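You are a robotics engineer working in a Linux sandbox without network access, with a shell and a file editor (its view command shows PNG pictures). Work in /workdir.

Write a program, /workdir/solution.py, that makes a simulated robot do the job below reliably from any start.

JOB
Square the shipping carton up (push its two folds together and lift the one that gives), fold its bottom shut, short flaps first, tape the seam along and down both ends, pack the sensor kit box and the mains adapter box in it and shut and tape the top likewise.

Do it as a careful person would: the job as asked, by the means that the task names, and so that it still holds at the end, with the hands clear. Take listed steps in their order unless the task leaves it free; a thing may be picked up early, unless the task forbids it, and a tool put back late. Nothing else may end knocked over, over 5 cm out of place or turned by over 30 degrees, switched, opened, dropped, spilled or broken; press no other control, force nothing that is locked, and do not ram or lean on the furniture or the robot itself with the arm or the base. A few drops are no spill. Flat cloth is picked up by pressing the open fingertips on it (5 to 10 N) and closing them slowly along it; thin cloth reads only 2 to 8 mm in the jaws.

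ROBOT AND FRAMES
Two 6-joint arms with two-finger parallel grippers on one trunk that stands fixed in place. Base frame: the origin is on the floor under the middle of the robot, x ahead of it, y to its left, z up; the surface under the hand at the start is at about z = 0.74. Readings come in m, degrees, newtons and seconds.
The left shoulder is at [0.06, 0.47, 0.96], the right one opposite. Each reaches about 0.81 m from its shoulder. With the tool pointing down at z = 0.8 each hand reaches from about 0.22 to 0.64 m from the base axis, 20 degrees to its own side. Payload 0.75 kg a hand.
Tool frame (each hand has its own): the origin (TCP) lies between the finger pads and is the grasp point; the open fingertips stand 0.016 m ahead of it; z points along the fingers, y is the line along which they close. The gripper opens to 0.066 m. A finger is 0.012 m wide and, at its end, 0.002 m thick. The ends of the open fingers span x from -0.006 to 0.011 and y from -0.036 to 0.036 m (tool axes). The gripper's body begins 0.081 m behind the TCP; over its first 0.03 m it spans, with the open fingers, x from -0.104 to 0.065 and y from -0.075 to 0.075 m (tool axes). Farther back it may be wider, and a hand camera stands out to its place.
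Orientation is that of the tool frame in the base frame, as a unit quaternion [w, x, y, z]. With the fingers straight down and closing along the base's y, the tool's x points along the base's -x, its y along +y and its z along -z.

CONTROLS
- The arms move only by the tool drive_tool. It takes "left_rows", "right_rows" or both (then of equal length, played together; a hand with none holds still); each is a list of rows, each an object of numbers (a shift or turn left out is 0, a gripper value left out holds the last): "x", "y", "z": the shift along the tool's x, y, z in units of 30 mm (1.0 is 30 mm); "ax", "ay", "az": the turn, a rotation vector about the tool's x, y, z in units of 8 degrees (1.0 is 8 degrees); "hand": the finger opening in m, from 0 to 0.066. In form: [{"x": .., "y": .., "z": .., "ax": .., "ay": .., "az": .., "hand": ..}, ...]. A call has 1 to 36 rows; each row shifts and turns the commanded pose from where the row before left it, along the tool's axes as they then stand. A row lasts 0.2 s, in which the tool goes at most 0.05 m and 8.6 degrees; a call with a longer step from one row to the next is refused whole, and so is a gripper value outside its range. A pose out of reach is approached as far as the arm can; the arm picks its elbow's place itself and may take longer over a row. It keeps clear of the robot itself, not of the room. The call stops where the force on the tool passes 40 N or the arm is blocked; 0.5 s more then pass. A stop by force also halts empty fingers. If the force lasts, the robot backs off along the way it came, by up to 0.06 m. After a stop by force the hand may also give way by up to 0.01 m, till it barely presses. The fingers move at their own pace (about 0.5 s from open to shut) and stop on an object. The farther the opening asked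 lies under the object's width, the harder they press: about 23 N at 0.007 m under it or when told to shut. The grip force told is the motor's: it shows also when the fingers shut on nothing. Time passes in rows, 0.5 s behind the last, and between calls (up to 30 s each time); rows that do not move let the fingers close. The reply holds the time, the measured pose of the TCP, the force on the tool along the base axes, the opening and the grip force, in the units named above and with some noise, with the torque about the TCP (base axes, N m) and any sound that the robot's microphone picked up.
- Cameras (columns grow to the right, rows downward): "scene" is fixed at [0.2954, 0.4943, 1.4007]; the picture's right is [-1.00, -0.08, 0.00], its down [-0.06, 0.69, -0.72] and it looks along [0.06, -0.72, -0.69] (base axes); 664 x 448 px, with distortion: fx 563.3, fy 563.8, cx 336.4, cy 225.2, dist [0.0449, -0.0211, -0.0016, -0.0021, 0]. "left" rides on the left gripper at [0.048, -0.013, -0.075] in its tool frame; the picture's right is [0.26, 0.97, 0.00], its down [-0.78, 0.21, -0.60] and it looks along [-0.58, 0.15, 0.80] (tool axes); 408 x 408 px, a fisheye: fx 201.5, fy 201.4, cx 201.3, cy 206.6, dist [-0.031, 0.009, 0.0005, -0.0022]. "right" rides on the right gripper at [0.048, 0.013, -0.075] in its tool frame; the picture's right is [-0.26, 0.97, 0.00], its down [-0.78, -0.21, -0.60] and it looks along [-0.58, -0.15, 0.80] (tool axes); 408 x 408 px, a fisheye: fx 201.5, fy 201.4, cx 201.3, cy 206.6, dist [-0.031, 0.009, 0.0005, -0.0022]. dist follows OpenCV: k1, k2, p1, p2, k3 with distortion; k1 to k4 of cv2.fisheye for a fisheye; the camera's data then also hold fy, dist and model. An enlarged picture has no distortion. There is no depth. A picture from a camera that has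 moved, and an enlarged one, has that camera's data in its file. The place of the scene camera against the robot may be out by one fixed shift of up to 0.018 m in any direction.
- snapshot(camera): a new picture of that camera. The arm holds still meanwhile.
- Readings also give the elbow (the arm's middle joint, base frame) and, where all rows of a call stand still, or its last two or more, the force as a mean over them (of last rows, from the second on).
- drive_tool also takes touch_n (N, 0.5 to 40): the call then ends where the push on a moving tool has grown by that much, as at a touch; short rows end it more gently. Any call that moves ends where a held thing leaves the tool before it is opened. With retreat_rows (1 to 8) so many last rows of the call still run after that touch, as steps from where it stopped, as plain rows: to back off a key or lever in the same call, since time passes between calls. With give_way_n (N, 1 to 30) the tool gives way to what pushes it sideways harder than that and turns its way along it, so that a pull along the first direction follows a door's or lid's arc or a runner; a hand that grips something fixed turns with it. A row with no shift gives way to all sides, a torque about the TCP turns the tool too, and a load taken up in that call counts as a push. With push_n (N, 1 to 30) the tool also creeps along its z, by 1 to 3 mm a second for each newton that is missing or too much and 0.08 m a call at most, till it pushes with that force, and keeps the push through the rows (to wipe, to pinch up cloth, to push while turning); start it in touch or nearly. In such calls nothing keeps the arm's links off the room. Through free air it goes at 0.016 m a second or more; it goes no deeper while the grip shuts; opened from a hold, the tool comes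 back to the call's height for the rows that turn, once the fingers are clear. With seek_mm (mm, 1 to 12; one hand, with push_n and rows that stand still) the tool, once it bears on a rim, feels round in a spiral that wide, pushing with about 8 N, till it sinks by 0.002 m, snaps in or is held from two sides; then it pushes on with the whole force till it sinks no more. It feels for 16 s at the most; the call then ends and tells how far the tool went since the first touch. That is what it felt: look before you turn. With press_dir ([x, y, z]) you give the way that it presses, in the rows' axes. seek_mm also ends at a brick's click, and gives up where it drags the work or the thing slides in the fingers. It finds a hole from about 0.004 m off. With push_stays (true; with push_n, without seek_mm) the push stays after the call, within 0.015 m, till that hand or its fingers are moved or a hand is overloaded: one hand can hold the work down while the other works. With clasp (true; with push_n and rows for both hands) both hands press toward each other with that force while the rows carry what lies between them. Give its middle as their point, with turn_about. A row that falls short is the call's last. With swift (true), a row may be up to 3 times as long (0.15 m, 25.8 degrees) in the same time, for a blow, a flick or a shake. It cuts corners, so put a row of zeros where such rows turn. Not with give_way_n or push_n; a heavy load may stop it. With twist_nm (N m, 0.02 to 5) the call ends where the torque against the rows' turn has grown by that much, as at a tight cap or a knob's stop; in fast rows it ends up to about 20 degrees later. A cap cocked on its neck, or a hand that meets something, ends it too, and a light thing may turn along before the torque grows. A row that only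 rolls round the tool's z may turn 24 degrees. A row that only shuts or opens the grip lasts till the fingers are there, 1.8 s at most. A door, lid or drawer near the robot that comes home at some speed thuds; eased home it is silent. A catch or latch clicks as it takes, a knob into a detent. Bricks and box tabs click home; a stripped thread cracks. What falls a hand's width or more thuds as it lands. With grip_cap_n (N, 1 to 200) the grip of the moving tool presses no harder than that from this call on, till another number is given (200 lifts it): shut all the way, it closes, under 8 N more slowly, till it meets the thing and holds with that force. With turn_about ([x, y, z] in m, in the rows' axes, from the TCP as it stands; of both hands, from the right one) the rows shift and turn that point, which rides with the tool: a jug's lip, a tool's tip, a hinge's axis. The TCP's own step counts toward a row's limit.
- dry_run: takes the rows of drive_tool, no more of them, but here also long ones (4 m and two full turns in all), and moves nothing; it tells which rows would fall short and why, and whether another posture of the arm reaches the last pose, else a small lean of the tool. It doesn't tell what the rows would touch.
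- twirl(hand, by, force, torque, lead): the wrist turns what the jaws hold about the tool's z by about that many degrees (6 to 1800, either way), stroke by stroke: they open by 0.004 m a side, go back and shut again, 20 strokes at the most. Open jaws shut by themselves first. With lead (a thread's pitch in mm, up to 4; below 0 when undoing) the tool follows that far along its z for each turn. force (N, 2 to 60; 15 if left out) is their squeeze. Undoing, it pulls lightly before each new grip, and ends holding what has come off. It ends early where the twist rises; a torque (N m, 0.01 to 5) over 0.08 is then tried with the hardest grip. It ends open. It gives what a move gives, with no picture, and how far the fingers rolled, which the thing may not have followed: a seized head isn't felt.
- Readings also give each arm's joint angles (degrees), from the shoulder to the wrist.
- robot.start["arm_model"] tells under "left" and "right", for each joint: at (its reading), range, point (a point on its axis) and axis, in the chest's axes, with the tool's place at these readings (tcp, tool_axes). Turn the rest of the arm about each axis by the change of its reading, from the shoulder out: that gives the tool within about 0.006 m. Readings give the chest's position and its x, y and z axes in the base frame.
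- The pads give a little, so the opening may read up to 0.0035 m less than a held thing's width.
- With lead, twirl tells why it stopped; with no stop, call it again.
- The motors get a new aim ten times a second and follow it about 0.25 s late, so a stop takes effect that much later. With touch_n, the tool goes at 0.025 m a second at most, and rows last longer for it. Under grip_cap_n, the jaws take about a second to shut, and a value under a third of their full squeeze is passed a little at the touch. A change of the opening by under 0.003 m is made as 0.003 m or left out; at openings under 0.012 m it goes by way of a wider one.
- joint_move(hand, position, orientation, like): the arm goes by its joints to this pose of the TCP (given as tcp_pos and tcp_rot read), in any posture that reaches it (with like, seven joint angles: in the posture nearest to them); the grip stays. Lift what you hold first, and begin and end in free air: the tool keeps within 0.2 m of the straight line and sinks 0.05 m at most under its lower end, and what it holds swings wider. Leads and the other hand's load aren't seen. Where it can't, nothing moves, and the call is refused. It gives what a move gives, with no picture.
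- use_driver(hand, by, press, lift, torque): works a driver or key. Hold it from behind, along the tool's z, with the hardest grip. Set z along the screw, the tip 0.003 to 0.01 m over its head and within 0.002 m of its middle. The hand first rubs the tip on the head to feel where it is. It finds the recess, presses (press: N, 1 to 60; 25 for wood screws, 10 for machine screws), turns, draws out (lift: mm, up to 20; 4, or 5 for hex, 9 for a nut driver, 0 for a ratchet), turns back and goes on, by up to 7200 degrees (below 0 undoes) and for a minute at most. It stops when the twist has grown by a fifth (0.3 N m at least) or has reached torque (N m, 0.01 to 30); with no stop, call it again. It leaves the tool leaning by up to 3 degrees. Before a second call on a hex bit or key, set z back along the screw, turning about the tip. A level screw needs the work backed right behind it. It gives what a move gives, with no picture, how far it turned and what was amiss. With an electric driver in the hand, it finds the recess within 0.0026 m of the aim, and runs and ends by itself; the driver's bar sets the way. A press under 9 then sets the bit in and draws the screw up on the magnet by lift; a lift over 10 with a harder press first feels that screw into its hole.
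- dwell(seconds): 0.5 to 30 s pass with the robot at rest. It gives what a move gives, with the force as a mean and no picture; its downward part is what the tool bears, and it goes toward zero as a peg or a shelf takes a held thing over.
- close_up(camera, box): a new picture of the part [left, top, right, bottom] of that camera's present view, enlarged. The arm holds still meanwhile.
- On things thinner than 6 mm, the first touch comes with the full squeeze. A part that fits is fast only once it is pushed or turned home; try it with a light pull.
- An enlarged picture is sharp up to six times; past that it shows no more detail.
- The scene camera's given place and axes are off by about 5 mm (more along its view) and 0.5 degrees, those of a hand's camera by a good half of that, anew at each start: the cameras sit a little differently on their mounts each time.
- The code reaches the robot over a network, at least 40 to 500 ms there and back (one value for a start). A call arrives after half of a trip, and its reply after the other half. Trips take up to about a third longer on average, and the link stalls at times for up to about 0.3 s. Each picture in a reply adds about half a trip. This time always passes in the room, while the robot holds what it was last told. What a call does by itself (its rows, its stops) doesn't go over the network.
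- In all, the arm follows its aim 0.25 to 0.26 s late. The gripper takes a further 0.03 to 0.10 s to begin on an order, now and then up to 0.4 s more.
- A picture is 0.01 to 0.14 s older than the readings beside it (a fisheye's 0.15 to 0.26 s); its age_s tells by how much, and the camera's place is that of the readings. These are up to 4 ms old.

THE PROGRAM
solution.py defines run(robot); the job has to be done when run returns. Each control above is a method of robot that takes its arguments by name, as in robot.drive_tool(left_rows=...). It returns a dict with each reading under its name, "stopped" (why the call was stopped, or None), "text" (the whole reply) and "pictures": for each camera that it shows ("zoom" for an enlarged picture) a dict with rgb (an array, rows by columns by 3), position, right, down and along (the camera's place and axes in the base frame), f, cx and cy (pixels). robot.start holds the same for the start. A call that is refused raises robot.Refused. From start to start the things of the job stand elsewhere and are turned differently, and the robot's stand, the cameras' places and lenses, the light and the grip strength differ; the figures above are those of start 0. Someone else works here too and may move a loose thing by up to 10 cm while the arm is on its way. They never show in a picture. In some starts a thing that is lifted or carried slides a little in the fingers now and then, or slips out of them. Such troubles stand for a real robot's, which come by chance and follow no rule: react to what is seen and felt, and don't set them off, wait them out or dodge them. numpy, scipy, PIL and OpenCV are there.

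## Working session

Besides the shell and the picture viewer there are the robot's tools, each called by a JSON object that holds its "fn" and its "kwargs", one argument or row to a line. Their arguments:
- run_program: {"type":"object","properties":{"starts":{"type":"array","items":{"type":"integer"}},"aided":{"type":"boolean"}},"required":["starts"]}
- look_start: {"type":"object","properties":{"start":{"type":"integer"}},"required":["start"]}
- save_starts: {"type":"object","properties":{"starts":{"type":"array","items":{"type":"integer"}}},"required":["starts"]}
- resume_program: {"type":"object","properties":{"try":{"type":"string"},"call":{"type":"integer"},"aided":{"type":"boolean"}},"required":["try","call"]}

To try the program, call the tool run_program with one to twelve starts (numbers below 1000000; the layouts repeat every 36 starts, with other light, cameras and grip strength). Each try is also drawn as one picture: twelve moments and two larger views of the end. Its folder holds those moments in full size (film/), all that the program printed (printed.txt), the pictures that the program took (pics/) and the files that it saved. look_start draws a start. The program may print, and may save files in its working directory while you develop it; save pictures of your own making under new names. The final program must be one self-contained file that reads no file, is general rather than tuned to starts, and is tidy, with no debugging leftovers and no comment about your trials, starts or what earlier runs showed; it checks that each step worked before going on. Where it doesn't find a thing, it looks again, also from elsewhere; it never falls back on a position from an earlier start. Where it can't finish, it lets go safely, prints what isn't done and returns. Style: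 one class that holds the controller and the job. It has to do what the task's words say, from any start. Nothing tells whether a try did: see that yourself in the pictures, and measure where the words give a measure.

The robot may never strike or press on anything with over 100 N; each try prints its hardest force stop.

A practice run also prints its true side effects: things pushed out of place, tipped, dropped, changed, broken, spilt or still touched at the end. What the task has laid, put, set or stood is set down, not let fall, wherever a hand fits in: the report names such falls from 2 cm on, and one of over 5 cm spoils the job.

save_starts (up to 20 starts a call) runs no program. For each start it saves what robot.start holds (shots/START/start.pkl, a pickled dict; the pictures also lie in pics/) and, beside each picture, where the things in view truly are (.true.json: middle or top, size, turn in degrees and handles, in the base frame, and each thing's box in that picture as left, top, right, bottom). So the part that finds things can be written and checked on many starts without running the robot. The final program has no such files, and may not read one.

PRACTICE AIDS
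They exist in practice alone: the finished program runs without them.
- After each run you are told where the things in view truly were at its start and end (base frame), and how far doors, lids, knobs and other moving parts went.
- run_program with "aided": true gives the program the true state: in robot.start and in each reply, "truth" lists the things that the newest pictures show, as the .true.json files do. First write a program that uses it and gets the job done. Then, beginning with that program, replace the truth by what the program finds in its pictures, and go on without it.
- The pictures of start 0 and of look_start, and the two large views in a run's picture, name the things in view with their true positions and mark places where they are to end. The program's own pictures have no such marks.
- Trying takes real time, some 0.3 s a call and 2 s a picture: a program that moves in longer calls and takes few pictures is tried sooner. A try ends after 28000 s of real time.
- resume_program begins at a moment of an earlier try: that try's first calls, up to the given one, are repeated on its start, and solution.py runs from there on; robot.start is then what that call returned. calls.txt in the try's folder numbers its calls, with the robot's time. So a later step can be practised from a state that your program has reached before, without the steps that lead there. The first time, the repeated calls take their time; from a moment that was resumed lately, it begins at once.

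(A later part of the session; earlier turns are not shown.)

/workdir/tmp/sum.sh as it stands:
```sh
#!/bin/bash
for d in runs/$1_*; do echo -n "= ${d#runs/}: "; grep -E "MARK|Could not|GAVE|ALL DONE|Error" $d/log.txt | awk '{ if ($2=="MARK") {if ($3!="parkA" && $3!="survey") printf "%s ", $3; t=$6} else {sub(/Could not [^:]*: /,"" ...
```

{"fn": "run_program", "kwargs": {
  "starts": [0,1,2,3,4,5,7,8,10,11,15,16],
  "aided": true
}}

```text
start 0: the program ran to its end; ended at 1377 s after 766 calls; force stops 0; side effects: none; picture: runs/111_start0/film.png
truly, at the start (base frame, m): shipping carton middle [0.322, -0.133, 0.742], turned -80.0 degrees; sensor kit box middle [0.477, 0.026, 0.76], turned 50.0 degrees; shipping carton inside top [0.278, -0.141, 0.818], turned -80.0 degrees; mains adapter box middle [0.329, 0.071, 0.76], turned -134.0 degrees; shipping carton back top flap middle [0.435, -0.266, 0.751], turned to 0.0 degrees (shut 90.0, open 0.0); shipping carton back wall middle [0.348, -0.281, 0.751], turned to 178.0 degrees (shut 90.0, open 0.0); shipping carton back bottom flap middle [0.26, -0.296, 0.751], turned to 0.0 degrees (shut 90.0, open 0.0); red tape gun middle [0.502, -0.491, 0.769], turned 17.0 degrees; blue patch lead middle [0.313, 0.172, 0.743]; shipping carton front top flap middle [0.41, -0.118, 0.742], turned to 0.0 degrees (shut 90.0, open 0.0); shipping carton left wall middle [0.317, -0.104, 0.748], turned to 2.0 degrees (shut 90.0, open 0.0); blue patch plug middle [0.422, 0.148, 0.746], turned -90.0 degrees; shipping carton left bottom flap middle [0.233, -0.118, 0.748], turned to 0.0 degrees (shut 90.0, open 0.0); shipping carton left top flap middle [0.401, -0.089, 0.748], turned to 0.0 degrees (shut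 90.0, open 0.0); blue patch plug middle [0.422, 0.196, 0.746], turned -90.0 degrees; shipping carton front bottom flap middle [0.235, -0.148, 0.742], turned to 0.0 degrees (shut 90.0, open 0.0)
truly, at the end (base frame, m): shipping carton middle [0.454, -0.115, 0.792], turned -54.0 degrees; shipping carton right top flap middle [0.432, -0.219, 0.839], turned to 90.0 degrees (shut 90.0, open 0.0); shipping carton left top flap middle [0.354, -0.105, 0.83], turned to 104.6 degrees (shut 90.0, open 0.0); shipping carton back top flap middle [0.364, -0.187, 0.843], turned to 89.9 degrees (shut 90.0, open 0.0); shipping carton left wall middle [0.331, -0.076, 0.792], turned to 87.6 degrees (shut 90.0, open 0.0); shipping carton right wall middle [0.456, -0.249, 0.792], turned to 87.6 degrees (shut 90.0, open 0.0); shipping carton front top flap middle [0.423, -0.137, 0.843], turned to 90.3 degrees (shut 90.0, open 0.0); shipping carton back wall middle [0.333, -0.21, 0.792], turned to 92.4 degrees (shut 90.0, open 0.0); red tape gun middle [0.522, -0.49, 0.769], turned 17.0 degrees; blue patch lead middle [0.314, 0.173, 0.743]; blue patch plug middle [0.424, 0.153, 0.746], turned -90.0 degrees; blue patch plug middle [0.422, 0.196, 0.746], turned -90.0 degrees; black patch lead middle [0.314, 0.276, 0.743]; carton leaflet middle [0.738, -0.144, 0.873], turned -95.0 degrees
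truly, parts that move: shipping carton back top flap turns from 90 (shut) to 0 (open) degrees: 0 at the start, -67.6 to 90.8 on the way, 89.9 at the end; shipping carton back wall turns from 90 (shut) to 0 (open) degrees: 178 at the start, 51.3 to 178 on the way, 92.4 at the end; shipping carton back bottom flap turns from 90 (shut) to 0 (open) degrees: 0 at the start, -1.5 to 90.4 on the way, 90 at the end; shipping carton front top flap turns from 90 (shut) to 0 (open) degrees: 0 at the start, -38.2 to 90.4 on the way, 90.3 at the end; shipping carton left wall turns from 90 (shut) to 0 (open) degrees: 2 at the start, 2 to 128.7 on the way, 87.6 at the end; shipping carton left bottom flap turns from 90 (shut) to 0 (open) degrees: 0 at the start, 0 to 172 on the way, 89.7 at the end; shipping carton left top flap turns from 90 (shut) to 0 (open) degrees: 0 at the start, 0 to 172 on the way, 104.6 at the end; shipping carton front bottom flap turns from 90 (shut) to 0 (open) degrees: 0 at the start, -1.5 to 90.4 on the way, 90 at the end

start 1: the program ran to its end; ended at 1302 s after 754 calls; force stops 0; side effects: none; picture: runs/111_start1/film.png
truly, at the start (base frame, m): sensor kit box middle [0.577, 0.056, 0.76], turned 149.0 degrees; shipping carton inside top [0.36, -0.11, 0.818], turned -115.0 degrees; mains adapter box middle [0.334, 0.047, 0.76], turned 2.0 degrees; shipping carton back wall middle [0.337, -0.264, 0.751], turned to 178.0 degrees (shut 90.0, open 0.0); shipping carton left wall middle [0.414, -0.102, 0.748], turned to 2.0 degrees (shut 90.0, open 0.0); shipping carton back bottom flap middle [0.257, -0.227, 0.751], turned to 0.0 degrees (shut 90.0, open 0.0); shipping carton front bottom flap middle [0.32,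 -0.091, 0.742], turned to 0.0 degrees (shut 90.0, open 0.0); shipping carton back top flap middle [0.417, -0.302, 0.751], turned to 0.0 degrees (shut 90.0, open 0.0); shipping carton front top flap middle [0.481, -0.167, 0.742], turned to 0.0 degrees (shut 90.0, open 0.0); shipping carton left bottom flap middle [0.337, -0.065, 0.748], turned to 0.0 degrees (shut 90.0, open 0.0); shipping carton left top flap middle [0.49, -0.138, 0.748], turned to 0.0 degrees (shut 90.0, open 0.0); burnt power module middle [0.34, 0.84, 0.749], turned -84.0 degrees; red tape gun middle [0.473, -0.444, 0.769], turned 22.0 degrees; long thumb nut middle [0.34, 0.956, 0.797], turned -90.0 degrees; green patch plug middle [0.422, 0.454, 0.746], turned -90.0 degrees; green patch lead middle [0.313, 0.43, 0.743]
truly, at the end (base frame, m): shipping carton left top flap middle [0.343, -0.099, 0.83], turned to 104.5 degrees (shut 90.0, open 0.0); shipping carton right top flap middle [0.421, -0.213, 0.839], turned to 90.0 degrees (shut 90.0, open 0.0); shipping carton back top flap middle [0.353, -0.181, 0.843], turned to 90.0 degrees (shut 90.0, open 0.0); shipping carton left wall middle [0.32, -0.07, 0.792], turned to 87.6 degrees (shut 90.0, open 0.0); shipping carton right wall middle [0.444, -0.244, 0.792], turned to 87.6 degrees (shut 90.0, open 0.0); shipping carton front top flap middle [0.412, -0.132, 0.843], turned to 90.3 degrees (shut 90.0, open 0.0); shipping carton back wall middle [0.321, -0.204, 0.792], turned to 92.4 degrees (shut 90.0, open 0.0); red tape gun middle [0.488, -0.444, 0.769], turned 19.0 degrees; blue patch lead middle [0.314, 0.218, 0.743]; blue patch plug middle [0.422, 0.198, 0.746], turned -90.0 degrees; blue patch plug middle [0.422, 0.217, 0.746],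 turned -101.0 degrees
truly, parts that move: shipping carton back wall turns from 90 (shut) to 0 (open) degrees: 178 at the start, 50.9 to 178 on the way, 92.4 at the end; shipping carton left wall turns from 90 (shut) to 0 (open) degrees: 2 at the start, 2 to 129.1 on the way, 87.6 at the end; shipping carton back bottom flap turns from 90 (shut) to 0 (open) degrees: 0 at the start, -1.5 to 90.4 on the way, 90 at the end; shipping carton front bottom flap turns from 90 (shut) to 0 (open) degrees: 0 at the start, -1.5 to 90.4 on the way, 90 at the end; shipping carton back top flap turns from 90 (shut) to 0 (open) degrees: 0 at the start, -61 to 90.8 on the way, 90 at the end; shipping carton front top flap turns from 90 (shut) to 0 (open) degrees: 0 at the start, -45.5 to 90.4 on the way, 90.3 at the end; shipping carton left bottom flap turns from 90 (shut) to 0 (open) degrees: 0 at the start, 0 to 172 on the way, 89.7 at the end; shipping carton left top flap turns from 90 (shut) to 0 (open) degrees: 0 at the start, 0 to 172 on the way, 104.5 at the end

start 2: the program ran to its end; ended at 1389 s after 765 calls; force stops 0; side effects: none; picture: runs/111_start2/film.png
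truly, at the start (base frame, m): sensor kit box middle [0.597, 0.17, 0.76], turned -23.0 degrees; shipping carton inside top [0.387, -0.061, 0.818], turned -93.0 degrees; mains adapter box middle [0.41, 0.118, 0.76], turned -165.0 degrees; shipping carton back wall middle [0.425, -0.213, 0.751], turned to 178.0 degrees (shut 90.0, open 0.0); shipping carton back bottom flap middle [0.336, -0.209, 0.751], turned to 0.0 degrees (shut 90.0, open 0.0); shipping carton front bottom flap middle [0.343, -0.059, 0.742], turned to 0.0 degrees (shut 90.0, open 0.0); shipping carton back top flap middle [0.514, -0.217, 0.751], turned to 0.0 degrees (shut 90.0, open 0.0); shipping carton left wall middle [0.433, -0.033, 0.748], turned to 2.0 degrees (shut 90.0, open 0.0); shipping carton left bottom flap middle [0.348, -0.029, 0.748], turned to 0.0 degrees (shut 90.0, open 0.0); shipping carton front top flap middle [0.52, -0.067, 0.742], turned to 0.0 degrees (shut 90.0, open 0.0); shipping carton left top flap middle [0.517, -0.037, 0.748], turned to 0.0 degrees (shut 90.0, open 0.0); blue patch plug middle [0.422, 0.248, 0.746], turned -90.0 degrees; blue patch lead middle [0.313, 0.272, 0.743]; blue patch plug middle [0.422, 0.296, 0.746], turned -90.0 degrees; black patch plug middle [0.422, 0.352, 0.746], turned -90.0 degrees; black patch lead middle [0.313, 0.376, 0.743]
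truly, at the end (base frame, m): shipping carton middle [0.453, -0.106, 0.792], turned -50.0 degrees; shipping carton right top flap middle [0.438, -0.211, 0.839], turned to 90.0 degrees (shut 90.0, open 0.0); shipping carton left top flap middle [0.352, -0.103, 0.83], turned to 104.4 degrees (shut 90.0, open 0.0); shipping carton back top flap middle [0.368, -0.185, 0.843], turned to 90.0 degrees (shut 90.0, open 0.0); shipping carton left wall middle [0.327, -0.076, 0.792], turned to 87.6 degrees (shut 90.0, open 0.0); shipping carton right wall middle [0.464, -0.24, 0.792], turned to 87.6 degrees (shut 90.0, open 0.0); shipping carton front top flap middle [0.423, -0.131, 0.843], turned to 90.3 degrees (shut 90.0, open 0.0); shipping carton back wall middle [0.338, -0.209, 0.792], turned to 92.4 degrees (shut 90.0, open 0.0); red tape gun middle [0.453, -0.466, 0.769], turned 11.0 degrees; carton leaflet middle [0.721, -0.215, 0.873], turned -87.0 degrees; blue patch lead middle [0.313, 0.271, 0.743]
truly, parts that move: shipping carton back wall turns from 90 (shut) to 0 (open) degrees: 178 at the start, 50.9 to 178 on the way, 92.4 at the end; shipping carton back bottom flap turns from 90 (shut) to 0 (open) degrees: 0 at the start, -1.5 to 90.4 on the way, 90 at the end; shipping carton front bottom flap turns from 90 (shut) to 0 (open) degrees: 0 at the start, -2.3 to 90.4 on the way, 90 at the end; shipping carton back top flap turns from 90 (shut) to 0 (open) degrees: 0 at the start, -52.7 to 90.8 on the way, 90 at the end; shipping carton left wall turns from 90 (shut) to 0 (open) degrees: 2 at the start, 2 to 129.1 on the way, 87.6 at the end; shipping carton left bottom flap turns from 90 (shut) to 0 (open) degrees: 0 at the start, 0 to 172 on the way, 89.7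 at the end; shipping carton front top flap turns from 90 (shut) to 0 (open) degrees: 0 at the start, -39.7 to 90.3 on the way, 90.3 at the end; shipping carton left top flap turns from 90 (shut) to 0 (open) degrees: 0 at the start, -1.5 to 172 on the way, 104.4 at the end

start 3: the program ran to its end; ended at 808 s after 474 calls; force stops 0; side effects: pk node is still touched; pk adapter is still touched; picture: runs/111_start3/film.png
truly, at the start (base frame, m): shipping carton middle [0.315, -0.06, 0.742], turned -62.0 degrees; sensor kit box middle [0.423, 0.161, 0.76], turned -7.0 degrees; shipping carton inside top [0.276, -0.08, 0.818], turned -62.0 degrees; mains adapter box middle [0.566, 0.133, 0.76], turned -2.0 degrees; blue patch plug middle [0.422, 0.248, 0.746], turned -90.0 degrees; shipping carton back wall middle [0.385, -0.192, 0.751], turned to 178.0 degrees (shut 90.0, open 0.0); shipping carton back bottom flap middle [0.306, -0.234, 0.751], turned to 0.0 degrees (shut 90.0, open 0.0); blue patch lead middle [0.313, 0.272, 0.743]; shipping carton front bottom flap middle [0.237, -0.101, 0.742], turned to 0.0 degrees (shut 90.0, open 0.0); blue patch plug middle [0.422, 0.296, 0.746], turned -90.0 degrees; shipping carton left wall middle [0.301, -0.033, 0.748], turned to 2.0 degrees (shut 90.0, open 0.0); shipping carton left bottom flap middle [0.226, -0.073, 0.748], turned to 0.0 degrees (shut 90.0, open 0.0); shipping carton back top flap middle [0.464, -0.151, 0.751], turned to 0.0 degrees (shut 90.0, open 0.0); shipping carton front top flap middle [0.394, -0.018, 0.742], turned to 0.0 degrees (shut 90.0, open 0.0); shipping carton left top flap middle [0.376, 0.007, 0.748], turned to 0.0 degrees (shut 90.0, open 0.0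); black patch plug middle [0.422, 0.352, 0.746], turned -90.0 degrees
truly, at the end (base frame, m): shipping carton middle [0.308, -0.187, 0.866], turned -53.0 degrees; sensor kit box middle [0.096, 0.085, 0.853], turned -31.0 degrees; shipping carton inside top [0.369, -0.141, 0.911], turned -53.0 degrees; mains adapter box middle [0.095, -0.048, 0.853], turned -61.0 degrees; shipping carton left bottom flap middle [0.328, -0.09, 0.911], turned to 93.1 degrees (shut 90.0, open 0.0); shipping carton right bottom flap middle [0.413, -0.198, 0.911], turned to 93.2 degrees (shut 90.0, open 0.0); shipping carton left wall middle [0.307, -0.058, 0.866], turned to 87.4 degrees (shut 90.0, open 0.0); shipping carton front bottom flap middle [0.338, -0.164, 0.917], turned to 90.4 degrees (shut 90.0, open 0.0); shipping carton right wall middle [0.435, -0.229, 0.866], turned to 87.4 degrees (shut 90.0, open 0.0); shipping carton back bottom flap middle [0.404, -0.123, 0.917], turned to 90.4 degrees (shut 90.0, open 0.0); shipping carton back wall middle [0.434, -0.1, 0.866], turned to 92.6 degrees (shut 90.0, open 0.0); shipping carton left top flap middle [0.307, -0.058, 0.782], turned to 0.0 degrees (shut 90.0, open 0.0); shipping carton right top flap middle [0.435, -0.229, 0.782], turned to 0.0 degrees (shut 90.0, open 0.0); shipping carton front top flap middle [0.308, -0.187, 0.778], turned to 0.9 degrees (shut 90.0, open 0.0); red tape gun middle [0.451, -0.492, 0.769], turned 19.0 degrees
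truly, parts that move: shipping carton back wall turns from 90 (shut) to 0 (open) degrees: 178 at the start, 52.5 to 178 on the way, 92.6 at the end; shipping carton back bottom flap turns from 90 (shut) to 0 (open) degrees: 0 at the start, -1.5 to 90.6 on the way, 90.4 at the end; shipping carton front bottom flap turns from 90 (shut) to 0 (open) degrees: 0 at the start, -4.8 to 90.4 on the way, 90.4 at the end; shipping carton left wall turns from 90 (shut) to 0 (open) degrees: 2 at the start, 2 to 127.5 on the way, 87.4 at the end; shipping carton left bottom flap turns from 90 (shut) to 0 (open) degrees: 0 at the start, 0 to 172 on the way, 93.1 at the end; shipping carton back top flap turns from 90 (shut) to 0 (open) degrees: 0 at the start, -2.3 to 4.8 on the way, 0.2 at the end; shipping carton front top flap turns from 90 (shut) to 0 (open) degrees: 0 at the start, -2.1 to 3.4 on the way, 0.9 at the end; shipping carton left top flap turns from 90 (shut) to 0 (open) degrees: 0 at the start, 0 to 0 on the way, 0 at the end

start 4: the program ran to its end; ended at 711 s after 377 calls; force stops 0; side effects: pk node is still touched; pk adapter is still touched; picture: runs/111_start4/film.png
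truly, at the start (base frame, m): shipping carton middle [0.423, -0.111, 0.742], turned -53.0 degrees; sensor kit box middle [0.372, 0.152, 0.76], turned 2.0 degrees; shipping carton inside top [0.387, -0.138, 0.818], turned -53.0 degrees; mains adapter box middle [0.318, 0.075, 0.76], turned 9.0 degrees; shipping carton left bottom flap middle [0.337, -0.138, 0.748], turned to 0.0 degrees (shut 90.0, open 0.0); shipping carton front bottom flap middle [0.352, -0.164, 0.742], turned to 0.0 degrees (shut 90.0, open 0.0); shipping carton left wall middle [0.405, -0.087, 0.748], turned to 2.0 degrees (shut 90.0, open 0.0); shipping carton back bottom flap middle [0.441, -0.285, 0.751], turned to 0.0 degrees (shut 90.0, open 0.0); shipping carton back wall middle [0.512, -0.232, 0.751], turned to 178.0 degrees (shut 90.0, open 0.0); shipping carton left top flap middle [0.473, -0.037, 0.748], turned to 0.0 degrees (shut 90.0, open 0.0); shipping carton front top flap middle [0.494, -0.058, 0.742], turned to 0.0 degrees (shut 90.0, open 0.0); shipping carton back top flap middle [0.584, -0.179, 0.751], turned to 0.0 degrees (shut 90.0, open 0.0); blue patch lead middle [0.363, 0.222, 0.743]; blue patch plug middle [0.472, 0.198, 0.746], turned -90.0 degrees; blue patch plug middle [0.472, 0.246, 0.746], turned -90.0 degrees; black patch lead middle [0.363, 0.326, 0.743]
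truly, at the end (base frame, m): shipping carton middle [0.487, -0.002, 0.792], turned -85.0 degrees; sensor kit box middle [0.095, 0.078, 0.853], turned 0.0 degrees; shipping carton inside top [0.41, -0.008, 0.748], turned -85.0 degrees; mains adapter box middle [0.097, -0.053, 0.853], turned -30.0 degrees; shipping carton right top flap middle [0.42, -0.117, 0.877], turned to 0.6 degrees (shut 90.0, open 0.0); shipping carton left top flap middle [0.402, 0.094, 0.877], turned to 1.4 degrees (shut 90.0, open 0.0); shipping carton back top flap middle [0.308, -0.023, 0.871], turned to -43.2 degrees (shut 90.0, open 0.0); shipping carton right wall middle [0.419, -0.118, 0.792], turned to 87.4 degrees (shut 90.0, open 0.0); shipping carton left wall middle [0.402, 0.095, 0.792], turned to 87.4 degrees (shut 90.0, open 0.0); shipping carton front top flap middle [0.496, -0.001, 0.88], turned to -14.2 degrees (shut 90.0, open 0.0); shipping carton back wall middle [0.334, -0.021, 0.792], turned to 92.6 degrees (shut 90.0, open 0.0); blue patch lead middle [0.363, 0.222, 0.743]; shipping carton right bottom flap middle [0.415, -0.08, 0.746], turned to 89.8 degrees (shut 90.0, open 0.0); shipping carton left bottom flap middle [0.407, 0.058, 0.746], turned to 89.8 degrees (shut 90.0, open 0.0); shipping carton back bottom flap middle [0.373, -0.017, 0.742], turned to 90.0 degrees (shut 90.0, open 0.0); blue patch plug middle [0.472, 0.198, 0.746], turned -90.0 degrees
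truly, parts that move: shipping carton left bottom flap turns from 90 (shut) to 0 (open) degrees: 0 at the start, 0 to 172 on the way, 89.8 at the end; shipping carton front bottom flap turns from 90 (shut) to 0 (open) degrees: 0 at the start, -1.5 to 90.4 on the way, 90.1 at the end; shipping carton left wall turns from 90 (shut) to 0 (open) degrees: 2 at the start, 2 to 128.1 on the way, 87.4 at the end; shipping carton back bottom flap turns from 90 (shut) to 0 (open) degrees: 0 at the start, -1.5 to 90.4 on the way, 90 at the end; shipping carton back wall turns from 90 (shut) to 0 (open) degrees: 178 at the start, 51.9 to 178 on the way, 92.6 at the end; shipping carton left top flap turns from 90 (shut) to 0 (open) degrees: 0 at the start, 0 to 1.4 on the way, 1.4 at the end; shipping carton front top flap turns from 90 (shut) to 0 (open) degrees: 0 at the start, -33.8 to 2.3 on the way, -14.2 at the end; shipping carton back top flap turns from 90 (shut) to 0 (open) degrees: 0 at the start, -86.3 to 3.5 on the way, -43.2 at the end

start 5: the program ran to its end; ended at 719 s after 415 calls; force stops 0; side effects: pk node is still touched; pk adapter is still touched; picture: runs/111_start5/film.png
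truly, at the start (base frame, m): shipping carton middle [0.488, -0.084, 0.742], turned -76.0 degrees; sensor kit box middle [0.598, 0.155, 0.76], turned 5.0 degrees; shipping carton inside top [0.445, -0.095, 0.818], turned -76.0 degrees; mains adapter box middle [0.33, 0.155, 0.76], turned 144.0 degrees; shipping carton left bottom flap middle [0.399, -0.075, 0.748], turned to 0.0 degrees (shut 90.0, open 0.0); shipping carton front bottom flap middle [0.402, -0.106, 0.742], turned to 0.0 degrees (shut 90.0, open 0.0); shipping carton left wall middle [0.481, -0.055, 0.748], turned to 2.0 degrees (shut 90.0, open 0.0); shipping carton back bottom flap middle [0.439, -0.251, 0.751], turned to 0.0 degrees (shut 90.0, open 0.0); blue patch lead middle [0.363, 0.272, 0.743]; blue patch plug middle [0.472, 0.248, 0.746], turned -90.0 degrees; blue patch plug middle [0.472, 0.296, 0.746], turned -90.0 degrees; shipping carton right bottom flap middle [0.45, -0.279, 0.744], turned to -0.0 degrees (shut 90.0, open 0.0); shipping carton back wall middle [0.525, -0.229, 0.751], turned to 178.0 degrees (shut 90.0, open 0.0); shipping carton left top flap middle [0.563, -0.034, 0.748], turned to 0.0 degrees (shut 90.0, open 0.0); black patch plug middle [0.472, 0.352, 0.746], turned -90.0 degrees; black patch lead middle [0.363, 0.376, 0.743]
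truly, at the end (base frame, m): shipping carton middle [0.485, 0.017, 0.792], turned -83.0 degrees; sensor kit box middle [0.095, -0.05, 0.853], turned -61.0 degrees; shipping carton inside top [0.409, 0.008, 0.748], turned -83.0 degrees; mains adapter box middle [0.098, 0.084, 0.853], turned 119.0 degrees; shipping carton left top flap middle [0.397, 0.111, 0.877], turned to -0.7 degrees (shut 90.0, open 0.0); shipping carton right top flap middle [0.422, -0.103, 0.877], turned to -1.5 degrees (shut 90.0, open 0.0); shipping carton back top flap middle [0.311, -0.011, 0.873], turned to -37.7 degrees (shut 90.0, open 0.0); shipping carton left wall middle [0.397, 0.11, 0.792], turned to 87.4 degrees (shut 90.0, open 0.0); shipping carton right wall middle [0.422, -0.102, 0.792], turned to 87.4 degrees (shut 90.0, open 0.0); shipping carton front top flap middle [0.492, 0.017, 0.881], turned to -10.5 degrees (shut 90.0, open 0.0); shipping carton back wall middle [0.334, -0.008, 0.792], turned to 92.6 degrees (shut 90.0, open 0.0); shipping carton right bottom flap middle [0.416, -0.064, 0.746], turned to 90.3 degrees (shut 90.0, open 0.0); shipping carton left bottom flap middle [0.403, 0.073, 0.746], turned to 90.5 degrees (shut 90.0, open 0.0); blue patch lead middle [0.363, 0.272, 0.743]; shipping carton back bottom flap middle [0.372, -0.003, 0.742], turned to 90.1 degrees (shut 90.0, open 0.0); blue patch plug middle [0.472, 0.248, 0.746], turned -90.0 degrees
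truly, parts that move: shipping carton left bottom flap turns from 90 (shut) to 0 (open) degrees: 0 at the start, 0 to 172 on the way, 90.5 at the end; shipping carton front bottom flap turns from 90 (shut) to 0 (open) degrees: 0 at the start, -1.5 to 90.4 on the way, 90.2 at the end; shipping carton left wall turns from 90 (shut) to 0 (open) degrees: 2 at the start, 2 to 125.9 on the way, 87.4 at the end; shipping carton back bottom flap turns from 90 (shut) to 0 (open) degrees: 0 at the start, -1.5 to 90.5 on the way, 90.1 at the end; shipping carton right bottom flap turns from 90 (shut) to 0 (open) degrees: -0 at the start, -0 to 172 on the way, 90.3 at the end; shipping carton back wall turns from 90 (shut) to 0 (open) degrees: 178 at the start, 54.1 to 178 on the way, 92.6 at the end; shipping carton left top flap turns from 90 (shut) to 0 (open) degrees: 0 at the start, -1.1 to 0.3 on the way, -0.7 at the end; shipping carton back top flap turns from 90 (shut) to 0 (open) degrees: 0 at the start, -77.5 to 3.8 on the way, -37.7 at the end

start 7: the program ran to its end; ended at 1476 s after 836 calls; force stops 0; side effects: none; picture: runs/111_start7/film.png
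truly, at the start (base frame, m): sensor kit box middle [0.593, 0.103, 0.76], turned -71.0 degrees; shipping carton inside top [0.399, -0.103, 0.818], turned -101.0 degrees; mains adapter box middle [0.626, -0.127, 0.76], turned -15.0 degrees; shipping carton back wall middle [0.414, -0.259, 0.751], turned to 178.0 degrees (shut 90.0, open 0.0); shipping carton right wall middle [0.408, -0.288, 0.744], turned to 2.0 degrees (shut 90.0, open 0.0); shipping carton back bottom flap middle [0.327, -0.241, 0.751], turned to 0.0 degrees (shut 90.0, open 0.0); shipping carton right bottom flap middle [0.325, -0.272, 0.744], turned to -0.0 degrees (shut 90.0, open 0.0); shipping carton back top flap middle [0.501, -0.276, 0.751], turned to 0.0 degrees (shut 90.0, open 0.0); shipping carton right top flap middle [0.491, -0.305, 0.744], turned to -0.0 degrees (shut 90.0, open 0.0); shipping carton front bottom flap middle [0.356, -0.094, 0.742], turned to 0.0 degrees (shut 90.0, open 0.0); shipping carton left wall middle [0.449, -0.082, 0.748], turned to 2.0 degrees (shut 90.0, open 0.0); blue patch lead middle [0.363, 0.222, 0.743]; shipping carton left bottom flap middle [0.366, -0.065, 0.748], turned to 0.0 degrees (shut 90.0, open 0.0); shipping carton front top flap middle [0.53, -0.129, 0.742], turned to 0.0 degrees (shut 90.0, open 0.0); blue patch plug middle [0.472, 0.198, 0.746], turned -90.0 degrees; shipping carton left top flap middle [0.532, -0.099, 0.748], turned to 0.0 degrees (shut 90.0, open 0.0)
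truly, at the end (base frame, m): shipping carton middle [0.459, -0.109, 0.792], turned -53.0 degrees; shipping carton left top flap middle [0.358, -0.1, 0.83], turned to 104.6 degrees (shut 90.0, open 0.0); shipping carton right top flap middle [0.439, -0.213, 0.839], turned to 90.0 degrees (shut 90.0, open 0.0); shipping carton back top flap middle [0.37, -0.183, 0.843], turned to 90.1 degrees (shut 90.0, open 0.0); shipping carton left wall middle [0.335, -0.071, 0.792], turned to 87.6 degrees (shut 90.0, open 0.0); shipping carton right wall middle [0.463, -0.243, 0.792], turned to 87.6 degrees (shut 90.0, open 0.0); shipping carton front top flap middle [0.428, -0.132, 0.843], turned to 90.3 degrees (shut 90.0, open 0.0); shipping carton back wall middle [0.339, -0.205, 0.792], turned to 92.4 degrees (shut 90.0, open 0.0); red tape gun middle [0.583, -0.483, 0.769], turned 14.0 degrees; blue patch lead middle [0.363, 0.222, 0.743]; blue patch plug middle [0.472, 0.198, 0.746], turned -90.0 degrees
truly, parts that move: shipping carton back wall turns from 90 (shut) to 0 (open) degrees: 178 at the start, 49.9 to 178 on the way, 92.4 at the end; shipping carton right wall turns from 90 (shut) to 0 (open) degrees: 2 at the start, 2 to 130.1 on the way, 87.6 at the end; shipping carton back bottom flap turns from 90 (shut) to 0 (open) degrees: 0 at the start, -1.5 to 90.4 on the way, 90 at the end; shipping carton right bottom flap turns from 90 (shut) to 0 (open) degrees: -0 at the start, -0 to 172 on the way, 89.7 at the end; shipping carton back top flap turns from 90 (shut) to 0 (open) degrees: 0 at the start, -89.9 to 90.8 on the way, 90.1 at the end; shipping carton right top flap turns from 90 (shut) to 0 (open) degrees: -0 at the start, -1.5 to 109.3 on the way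, 90 at the end; shipping carton front bottom flap turns from 90 (shut) to 0 (open) degrees: 0 at the start, -1.5 to 90.3 on the way, 90 at the end; shipping carton left wall turns from 90 (shut) to 0 (open) degrees: 2 at the start, 2 to 130.1 on the way, 87.6 at the end

start 8: the program ran to its end; ended at 1472 s after 726 calls; force stops 0; side effects: none; picture: runs/111_start8/film.png
truly, at the start (base frame, m): shipping carton middle [0.301, -0.06, 0.742], turned -86.0 degrees; sensor kit box middle [0.557, 0.033, 0.76], turned 124.0 degrees; shipping carton inside top [0.256, -0.063, 0.818], turned -86.0 degrees; mains adapter box middle [0.351, 0.135, 0.76], turned 126.0 degrees; blue patch plug middle [0.422, 0.248, 0.746], turned -90.0 degrees; blue patch lead middle [0.313, 0.272, 0.743]; blue patch plug middle [0.422, 0.296, 0.746], turned -90.0 degrees; shipping carton back wall middle [0.31, -0.21, 0.751], turned to 178.0 degrees (shut 90.0, open 0.0); black patch plug middle [0.422, 0.352, 0.746], turned -90.0 degrees; shipping carton back top flap middle [0.399, -0.204, 0.751], turned to 0.0 degrees (shut 90.0, open 0.0); shipping carton right wall middle [0.312, -0.24, 0.744], turned to 2.0 degrees (shut 90.0, open 0.0); shipping carton back bottom flap middle [0.222, -0.216, 0.751], turned to 0.0 degrees (shut 90.0, open 0.0); shipping carton right top flap middle [0.397, -0.235, 0.744], turned to -0.0 degrees (shut 90.0, open 0.0); black patch lead middle [0.313, 0.376, 0.743]; shipping carton left wall middle [0.299, -0.03, 0.748], turned to 2.0 degrees (shut 90.0, open 0.0); shipping carton right bottom flap middle [0.227, -0.245, 0.744], turned to -0.0 degrees (shut 90.0, open 0.0)
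truly, at the end (base frame, m): shipping carton middle [0.459, -0.116, 0.792], turned -54.0 degrees; shipping carton right top flap middle [0.438, -0.22, 0.839], turned to 90.0 degrees (shut 90.0, open 0.0); shipping carton left top flap middle [0.358, -0.107, 0.83], turned to 104.6 degrees (shut 90.0, open 0.0); shipping carton back top flap middle [0.369, -0.189, 0.843], turned to 89.9 degrees (shut 90.0, open 0.0); shipping carton left wall middle [0.335, -0.078, 0.792], turned to 87.7 degrees (shut 90.0, open 0.0); shipping carton right wall middle [0.462, -0.25, 0.792], turned to 87.7 degrees (shut 90.0, open 0.0); shipping carton front top flap middle [0.428, -0.139, 0.843], turned to 90.3 degrees (shut 90.0, open 0.0); shipping carton back wall middle [0.339, -0.212, 0.792], turned to 92.3 degrees (shut 90.0, open 0.0); red tape gun middle [0.466, -0.441, 0.769], turned 8.0 degrees; blue patch lead middle [0.315, 0.273, 0.743]
truly, parts that move: shipping carton back wall turns from 90 (shut) to 0 (open) degrees: 178 at the start, 49.3 to 178 on the way, 92.3 at the end; shipping carton back top flap turns from 90 (shut) to 0 (open) degrees: 0 at the start, -56.8 to 90.8 on the way, 89.9 at the end; shipping carton right wall turns from 90 (shut) to 0 (open) degrees: 2 at the start, 2 to 130.7 on the way, 87.7 at the end; shipping carton back bottom flap turns from 90 (shut) to 0 (open) degrees: 0 at the start, -1.5 to 90.4 on the way, 90 at the end; shipping carton right top flap turns from 90 (shut) to 0 (open) degrees: -0 at the start, -1.5 to 109.3 on the way, 90 at the end; shipping carton left wall turns from 90 (shut) to 0 (open) degrees: 2 at the start, 2 to 130.7 on the way, 87.7 at the end; shipping carton right bottom flap turns from 90 (shut) to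 0 (open) degrees: -0 at the start, -0 to 172 on the way, 89.7 at the end; shipping carton front top flap turns from 90 (shut) to 0 (open) degrees: 0 at the start, -40.7 to 90.4 on the way, 90.3 at the end

start 10: the program ran to its end; ended at 438 s after 212 calls; force stops 2, the hardest at 40 N; side effects: pk node is still touched; pk adapter is still touched; picture: runs/111_start10/film.png
truly, at the start (base frame, m): shipping carton middle [0.462, -0.032, 0.742], turned -83.0 degrees; sensor kit box middle [0.616, 0.174, 0.76], turned 36.0 degrees; shipping carton inside top [0.418, -0.037, 0.818], turned -83.0 degrees; mains adapter box middle [0.454, 0.146, 0.76], turned 169.0 degrees; shipping carton left bottom flap middle [0.375, -0.012, 0.748], turned to 0.0 degrees (shut 90.0, open 0.0); shipping carton front bottom flap middle [0.374, -0.042, 0.742], turned to 0.0 degrees (shut 90.0, open 0.0); shipping carton back bottom flap middle [0.392, -0.191, 0.751], turned to 0.0 degrees (shut 90.0, open 0.0); burnt power module middle [0.391, 0.94, 0.749], turned -84.0 degrees; green patch lead middle [0.363, 0.53, 0.743]; shipping carton left wall middle [0.459, -0.002, 0.748], turned to 2.0 degrees (shut 90.0, open 0.0); green patch plug middle [0.472, 0.554, 0.746], turned -90.0 degrees; shipping carton back wall middle [0.48, -0.181, 0.751], turned to 178.0 degrees (shut 90.0, open 0.0); long thumb nut middle [0.39, 1.056, 0.797], turned -90.0 degrees; green patch plug middle [0.472, 0.506, 0.746], turned -90.0 degrees; shipping carton left top flap middle [0.543, 0.008, 0.748], turned to 0.0 degrees (shut 90.0, open 0.0); shipping carton front top flap middle [0.551, -0.022, 0.742], turned to 0.0 degrees (shut 90.0, open 0.0)
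truly, at the end (base frame, m): shipping carton middle [0.346, -0.001, 0.742], turned -92.0 degrees; sensor kit box middle [0.094, -0.047, 0.853], turned -60.0 degrees; shipping carton inside top [0.301, 0.0, 0.818], turned -92.0 degrees; mains adapter box middle [0.095, 0.082, 0.853], turned 149.0 degrees; shipping carton right wall middle [0.34, -0.181, 0.744], turned to 2.0 degrees (shut 90.0, open 0.0); shipping carton left wall middle [0.347, 0.029, 0.748], turned to 2.0 degrees (shut 90.0, open 0.0); shipping carton left top flap middle [0.431, 0.026, 0.748], turned to -0.3 degrees (shut 90.0, open 0.0); shipping carton back wall middle [0.341, -0.151, 0.751], turned to 178.0 degrees (shut 90.0, open 0.0); shipping carton right top flap middle [0.424, -0.184, 0.745], turned to 0.3 degrees (shut 90.0, open 0.0); shipping carton right bottom flap middle [0.255, -0.178, 0.745], turned to 0.3 degrees (shut 90.0, open 0.0); shipping carton left bottom flap middle [0.262, 0.032, 0.749], turned to -0.8 degrees (shut 90.0, open 0.0); shipping carton back top flap middle [0.429, -0.154, 0.751], turned to 0.1 degrees (shut 90.0, open 0.0); blue patch lead middle [0.363, 0.322, 0.743]; shipping carton back bottom flap middle [0.252, -0.148, 0.751], turned to -0.0 degrees (shut 90.0, open 0.0); shipping carton front top flap middle [0.434, -0.004, 0.742], turned to 0.6 degrees (shut 90.0, open 0.0); blue patch plug middle [0.472, 0.298, 0.746], turned -90.0 degrees
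truly, parts that move: shipping carton left bottom flap turns from 90 (shut) to 0 (open) degrees: 0 at the start, -0.9 to 0 on the way, -0.8 at the end; shipping carton front bottom flap turns from 90 (shut) to 0 (open) degrees: 0 at the start, 0 to 1.1 on the way, 1 at the end; shipping carton back bottom flap turns from 90 (shut) to 0 (open) degrees: 0 at the start, 0 to 0 on the way, -0 at the end; shipping carton left wall turns from 90 (shut) to 0 (open) degrees: 2 at the start, 2 to 2 on the way, 2 at the end; shipping carton back wall turns from 90 (shut) to 0 (open) degrees: 178 at the start, 178 to 178 on the way, 178 at the end; shipping carton left top flap turns from 90 (shut) to 0 (open) degrees: 0 at the start, -0.3 to 0 on the way, -0.3 at the end; shipping carton front top flap turns from 90 (shut) to 0 (open) degrees: 0 at the start, 0 to 0.7 on the way, 0.6 at the end; shipping carton back top flap turns from 90 (shut) to 0 (open) degrees: 0 at the start, 0 to 0.1 on the way, 0.1 at the end

start 11: the program ran to its end; ended at 1359 s after 782 calls; force stops 0; side effects: none; picture: runs/111_start11/film.png
truly, at the start (base frame, m): shipping carton middle [0.403, -0.12, 0.742], turned -67.0 degrees; sensor kit box middle [0.574, 0.022, 0.76], turned 119.0 degrees; shipping carton inside top [0.362, -0.138, 0.818], turned -67.0 degrees; mains adapter box middle [0.346, 0.149, 0.76], turned -57.0 degrees; shipping carton back bottom flap middle [0.38, -0.293, 0.751], turned to 0.0 degrees (shut 90.0, open 0.0); shipping carton back wall middle [0.462, -0.258, 0.751], turned to 178.0 degrees (shut 90.0, open 0.0); shipping carton right bottom flap middle [0.395, -0.319, 0.744], turned to -0.0 degrees (shut 90.0, open 0.0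); shipping carton right wall middle [0.474, -0.286, 0.744], turned to 2.0 degrees (shut 90.0, open 0.0); shipping carton front bottom flap middle [0.322, -0.155, 0.742], turned to 0.0 degrees (shut 90.0, open 0.0); shipping carton left wall middle [0.392, -0.093, 0.748], turned to 2.0 degrees (shut 90.0, open 0.0); blue patch plug middle [0.422, 0.248, 0.746], turned -90.0 degrees; shipping carton back top flap middle [0.544, -0.224, 0.751], turned to 0.0 degrees (shut 90.0, open 0.0); shipping carton left bottom flap middle [0.314, -0.126, 0.748], turned to 0.0 degrees (shut 90.0, open 0.0); shipping carton left top flap middle [0.47, -0.059, 0.748], turned to 0.0 degrees (shut 90.0, open 0.0); shipping carton right top flap middle [0.552, -0.253, 0.744], turned to -0.0 degrees (shut 90.0, open 0.0); blue patch lead middle [0.313, 0.272, 0.743]
truly, at the end (base frame, m): shipping carton right top flap middle [0.444, -0.212, 0.839], turned to 90.0 degrees (shut 90.0, open 0.0); shipping carton left top flap middle [0.364, -0.099, 0.83], turned to 104.6 degrees (shut 90.0, open 0.0); shipping carton back top flap middle [0.375, -0.182, 0.843], turned to 90.1 degrees (shut 90.0, open 0.0); shipping carton left wall middle [0.341, -0.07, 0.792], turned to 87.6 degrees (shut 90.0, open 0.0); shipping carton right wall middle [0.468, -0.242, 0.792], turned to 87.6 degrees (shut 90.0, open 0.0); shipping carton front top flap middle [0.434, -0.131, 0.843], turned to 90.3 degrees (shut 90.0, open 0.0); shipping carton back wall middle [0.345, -0.204, 0.792], turned to 92.4 degrees (shut 90.0, open 0.0); red tape gun middle [0.468, -0.469, 0.769], turned -19.0 degrees; blue patch lead middle [0.313, 0.272, 0.743]; blue patch plug middle [0.422, 0.249, 0.746], turned -90.0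 degrees
truly, parts that move: shipping carton back bottom flap turns from 90 (shut) to 0 (open) degrees: 0 at the start, -1.5 to 90.4 on the way, 90 at the end; shipping carton back wall turns from 90 (shut) to 0 (open) degrees: 178 at the start, 52.1 to 178 on the way, 92.4 at the end; shipping carton right bottom flap turns from 90 (shut) to 0 (open) degrees: -0 at the start, -0 to 172 on the way, 89.7 at the end; shipping carton right wall turns from 90 (shut) to 0 (open) degrees: 2 at the start, 2 to 127.9 on the way, 87.6 at the end; shipping carton front bottom flap turns from 90 (shut) to 0 (open) degrees: 0 at the start, -1.5 to 90.4 on the way, 90 at the end; shipping carton left wall turns from 90 (shut) to 0 (open) degrees: 2 at the start, 2 to 127.9 on the way, 87.6 at the end; shipping carton back top flap turns from 90 (shut) to 0 (open) degrees: 0 at the start, -60.5 to 90.8 on the way, 90.1 at the end; shipping carton left bottom flap turns from 90 (shut) to 0 (open) degrees: 0 at the start, 0 to 172 on the way, 89.7 at the end

start 15: the program ran to its end; ended at 773 s after 395 calls; force stops 0; side effects: pk node is still touched; pk adapter is still touched; picture: runs/111_start15/film.png
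truly, at the start (base frame, m): shipping carton middle [0.442, -0.112, 0.742], turned -56.0 degrees; sensor kit box middle [0.389, 0.086, 0.76], turned 147.0 degrees; shipping carton inside top [0.405, -0.137, 0.818], turned -56.0 degrees; mains adapter box middle [0.588, 0.082, 0.76], turned 89.0 degrees; shipping carton left bottom flap middle [0.355, -0.134, 0.748], turned to 0.0 degrees (shut 90.0, open 0.0); shipping carton front bottom flap middle [0.368, -0.161, 0.742], turned to 0.0 degrees (shut 90.0, open 0.0); shipping carton back bottom flap middle [0.452, -0.286, 0.751], turned to 0.0 degrees (shut 90.0, open 0.0); shipping carton left wall middle [0.425, -0.087, 0.748], turned to 2.0 degrees (shut 90.0, open 0.0); shipping carton back wall middle [0.526, -0.236, 0.751], turned to 178.0 degrees (shut 90.0, open 0.0); burnt power module middle [0.39, 0.84, 0.749], turned -84.0 degrees; shipping carton left top flap middle [0.496, -0.039, 0.748], turned to 0.0 degrees (shut 90.0, open 0.0); shipping carton front top flap middle [0.516, -0.062, 0.742], turned to 0.0 degrees (shut 90.0, open 0.0); shipping carton back top flap middle [0.599, -0.186, 0.751], turned to 0.0 degrees (shut 90.0, open 0.0); long thumb nut middle [0.39, 0.956, 0.797], turned -90.0 degrees; red tape gun middle [0.444, -0.476, 0.769], turned 16.0 degrees; green patch plug middle [0.472, 0.454, 0.746], turned -90.0 degrees
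truly, at the end (base frame, m): shipping carton middle [0.482, -0.003, 0.792], turned -90.0 degrees; sensor kit box middle [0.099, 0.084, 0.853], turned 91.0 degrees; shipping carton inside top [0.405, -0.002, 0.748], turned -90.0 degrees; mains adapter box middle [0.1, -0.046, 0.853], turned 30.0 degrees; shipping carton right top flap middle [0.405, -0.112, 0.877], turned to 0.0 degrees (shut 90.0, open 0.0); shipping carton left top flap middle [0.406, 0.101, 0.877], turned to 0.5 degrees (shut 90.0, open 0.0); shipping carton back top flap middle [0.299, -0.008, 0.868], turned to -49.1 degrees (shut 90.0, open 0.0); shipping carton right wall middle [0.404, -0.112, 0.792], turned to 87.5 degrees (shut 90.0, open 0.0); shipping carton left wall middle [0.406, 0.101, 0.792], turned to 87.5 degrees (shut 90.0, open 0.0); shipping carton back wall middle [0.328, -0.008, 0.792], turned to 92.5 degrees (shut 90.0, open 0.0); shipping carton front top flap middle [0.49, -0.003, 0.88], turned to -12.5 degrees (shut 90.0, open 0.0); blue patch lead middle [0.363, 0.222, 0.743]; shipping carton right bottom flap middle [0.403, -0.074, 0.746], turned to 89.9 degrees (shut 90.0, open 0.0); shipping carton left bottom flap middle [0.407, 0.063, 0.746], turned to 90.0 degrees (shut 90.0, open 0.0); shipping carton back bottom flap middle [0.366, -0.009, 0.742], turned to 90.0 degrees (shut 90.0, open 0.0); blue patch plug middle [0.472, 0.198, 0.746], turned -90.0 degrees
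truly, parts that move: shipping carton left bottom flap turns from 90 (shut) to 0 (open) degrees: 0 at the start, 0 to 172 on the way, 90 at the end; shipping carton front bottom flap turns from 90 (shut) to 0 (open) degrees: 0 at the start, -1.4 to 90.4 on the way, 90.2 at the end; shipping carton back bottom flap turns from 90 (shut) to 0 (open) degrees: 0 at the start, -1.5 to 90.4 on the way, 90 at the end; shipping carton left wall turns from 90 (shut) to 0 (open) degrees: 2 at the start, 2 to 127.2 on the way, 87.5 at the end; shipping carton back wall turns from 90 (shut) to 0 (open) degrees: 178 at the start, 52.8 to 178 on the way, 92.5 at the end; shipping carton left top flap turns from 90 (shut) to 0 (open) degrees: 0 at the start, 0 to 0.5 on the way, 0.5 at the end; shipping carton front top flap turns from 90 (shut) to 0 (open) degrees: 0 at the start, -30.6 to 2.9 on the way, -12.5 at the end; shipping carton back top flap turns from 90 (shut) to 0 (open) degrees: 0 at the start, -97.7 to 3.2 on the way, -49.1 at the end

start 16: the program ran to its end; ended at 223 s after 125 calls; force stops 0; side effects: pk node is still touched; pk adapter is still touched; picture: runs/111_start16/film.png
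truly, at the start (base frame, m): shipping carton middle [0.36, -0.047, 0.742], turned -108.0 degrees; sensor kit box middle [0.533, 0.071, 0.76], turned 166.0 degrees; shipping carton inside top [0.318, -0.033, 0.818], turned -108.0 degrees; mains adapter box middle [0.556, 0.17, 0.76], turned -99.0 degrees; shipping carton back wall middle [0.314, -0.189, 0.751], turned to 178.0 degrees (shut 90.0, open 0.0); shipping carton left wall middle [0.37, -0.018, 0.748], turned to 2.0 degrees (shut 90.0, open 0.0); shipping carton back top flap middle [0.398, -0.217, 0.751], turned to 0.0 degrees (shut 90.0, open 0.0); shipping carton back bottom flap middle [0.23, -0.162, 0.751], turned to 0.0 degrees (shut 90.0, open 0.0); shipping carton front top flap middle [0.445, -0.074, 0.742], turned to 0.0 degrees (shut 90.0, open 0.0); shipping carton front bottom flap middle [0.276, -0.019, 0.742], turned to 0.0 degrees (shut 90.0, open 0.0); shipping carton left top flap middle [0.451, -0.045, 0.748], turned to 0.0 degrees (shut 90.0, open 0.0); shipping carton left bottom flap middle [0.289, 0.008, 0.748], turned to 0.0 degrees (shut 90.0, open 0.0); blue patch plug middle [0.372, 0.248, 0.746], turned -90.0 degrees; blue patch plug middle [0.372, 0.296, 0.746], turned -90.0 degrees; blue patch lead middle [0.263, 0.272, 0.743]; black patch plug middle [0.372, 0.352, 0.746], turned -90.0 degrees
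truly, at the end (base frame, m): shipping carton middle [0.335, -0.012, 0.742], turned -92.0 degrees; sensor kit box middle [0.101, 0.084, 0.853], turned 150.0 degrees; shipping carton inside top [0.29, -0.011, 0.818], turned -92.0 degrees; mains adapter box middle [0.101, -0.046, 0.853], turned -119.0 degrees; shipping carton back bottom flap middle [0.244, -0.062, 0.886], turned to 0.0 degrees (shut 90.0, open 0.0); shipping carton back wall middle [0.333, -0.065, 0.886], turned to 110.6 degrees (shut 90.0, open 0.0); shipping carton right bottom flap middle [0.246, -0.143, 0.813], turned to 0.0 degrees (shut 90.0, open 0.0); shipping carton left bottom flap middle [0.252, 0.071, 0.815], turned to 0.0 degrees (shut 90.0, open 0.0); shipping carton right wall middle [0.331, -0.145, 0.813], turned to 69.4 degrees (shut 90.0, open 0.0); shipping carton left wall middle [0.337, 0.068, 0.815], turned to 69.4 degrees (shut 90.0, open 0.0); shipping carton back top flap middle [0.422, -0.068, 0.886], turned to 0.0 degrees (shut 90.0, open 0.0); shipping carton right top flap middle [0.416, -0.148, 0.813], turned to 0.0 degrees (shut 90.0, open 0.0); shipping carton left top flap middle [0.422, 0.065, 0.815], turned to 0.0 degrees (shut 90.0, open 0.0); shipping carton front bottom flap middle [0.246, -0.01, 0.742], turned to 0.1 degrees (shut 90.0, open 0.0); blue patch lead middle [0.262, 0.268, 0.743]; blue patch plug middle [0.37, 0.219, 0.746], turned -102.0 degrees
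truly, parts that move: shipping carton back wall turns from 90 (shut) to 0 (open) degrees: 178 at the start, 51.4 to 178 on the way, 110.6 at the end; shipping carton left wall turns from 90 (shut) to 0 (open) degrees: 2 at the start, 2 to 128.6 on the way, 69.4 at the end; shipping carton back top flap turns from 90 (shut) to 0 (open) degrees: 0 at the start, 0 to 0 on the way, 0 at the end; shipping carton back bottom flap turns from 90 (shut) to 0 (open) degrees: 0 at the start, 0 to 0 on the way, 0 at the end; shipping carton front top flap turns from 90 (shut) to 0 (open) degrees: 0 at the start, 0 to 0.1 on the way, 0.1 at the end; shipping carton front bottom flap turns from 90 (shut) to 0 (open) degrees: 0 at the start, 0 to 0.1 on the way, 0.1 at the end; shipping carton left top flap turns from 90 (shut) to 0 (open) degrees: 0 at the start, 0 to 0 on the way, 0 at the end; shipping carton left bottom flap turns from 90 (shut) to 0 (open) degrees: 0 at the start, 0 to 0 on the way, 0 at the end
```

```bash
cd /workdir; tmp/sum.sh 111
```

```text
= 111_start0: parkK lined popped stood short shut1 carried mid laid taped1 flipped A K near shut2 carried mid laid [the tape was cut short.] carried mid laid [the tape was cut short.] carried mid laid [the tape was cut short.] [GAVE UP taped2] t=1320.0
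= 111_start1: parkK lined popped stood short shut1 carried mid laid taped1 flipped A K near shut2 carried mid laid [the tape was cut short.] carried mid laid [the tape was cut short.] carried mid laid [the tape was cut short.] [GAVE UP taped2] t=1245.1
= 111_start10: parkK lined [stopped in row 3 (left hand): the force on the tool passed its limit a] lined [the flat carton doesn't open.] lined [stopped in row 3 (left hand): the force on the tool passed its limit a] [GAVE UP popped] t=403.8
= 111_start11: parkK lined popped stood short shut1 carried mid laid [stopped in row 29 (right hand): the held thing left the tool; the comm] taped1 flipped A K near shut2 carried mid laid [the tape was cut short.] carried mid laid [the tape was cut short.] carried mid laid [the tape was cut short.] [GAVE UP taped2] t=1305.4
= 111_start15: parkK lined popped stood short shut1 carried mid laid taped1 flipped [the long flaps don't stay open.] [the long flaps don't stay open.] [the long flaps don't stay open.] [GAVE UP A] t=669.8
= 111_start16: parkK lined popped [no hand can reach.] [no hand can reach.] [no hand can reach.] [GAVE UP stood] t=222.3
= 111_start2: parkK lined popped stood short shut1 carried mid laid taped1 flipped A K near shut2 carried mid laid [the tape was cut short.] carried mid laid [the tape was cut short.] carried mid laid [the tape was cut short.] [GAVE UP taped2] t=1328.4
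= 111_start3: parkK lined popped stood short shut1 carried mid [the roller is stuck.] carried [the roller is stuck.] carried [the roller is stuck.] [GAVE UP taped1] t=690.6
= 111_start4: parkK lined popped stood short shut1 carried mid laid taped1 flipped [the long flaps don't stay open.] [the long flaps don't stay open.] [the long flaps don't stay open.] [GAVE UP A] t=609.5
= 111_start5: parkK lined popped stood short shut1 carried mid laid taped1 flipped [the long flaps don't stay open.] [the long flaps don't stay open.] [the long flaps don't stay open.] [GAVE UP A] t=625.2
= 111_start7: parkK lined popped stood short shut1 carried mid laid taped1 flipped [the long flaps don't stay open.] A K near shut2 carried mid laid [the tape was cut short.] carried mid laid [the tape was cut short.] carried mid laid [the tape was cut short.] [GAVE UP taped2] t=1414.4
= 111_start8: parkK lined popped stood short shut1 carried mid laid taped1 flipped A K near shut2 carried mid laid [the tape was cut short.] carried mid laid [the tape was cut short.] carried mid laid [the tape was cut short.] [GAVE UP taped2] t=1404.8
```

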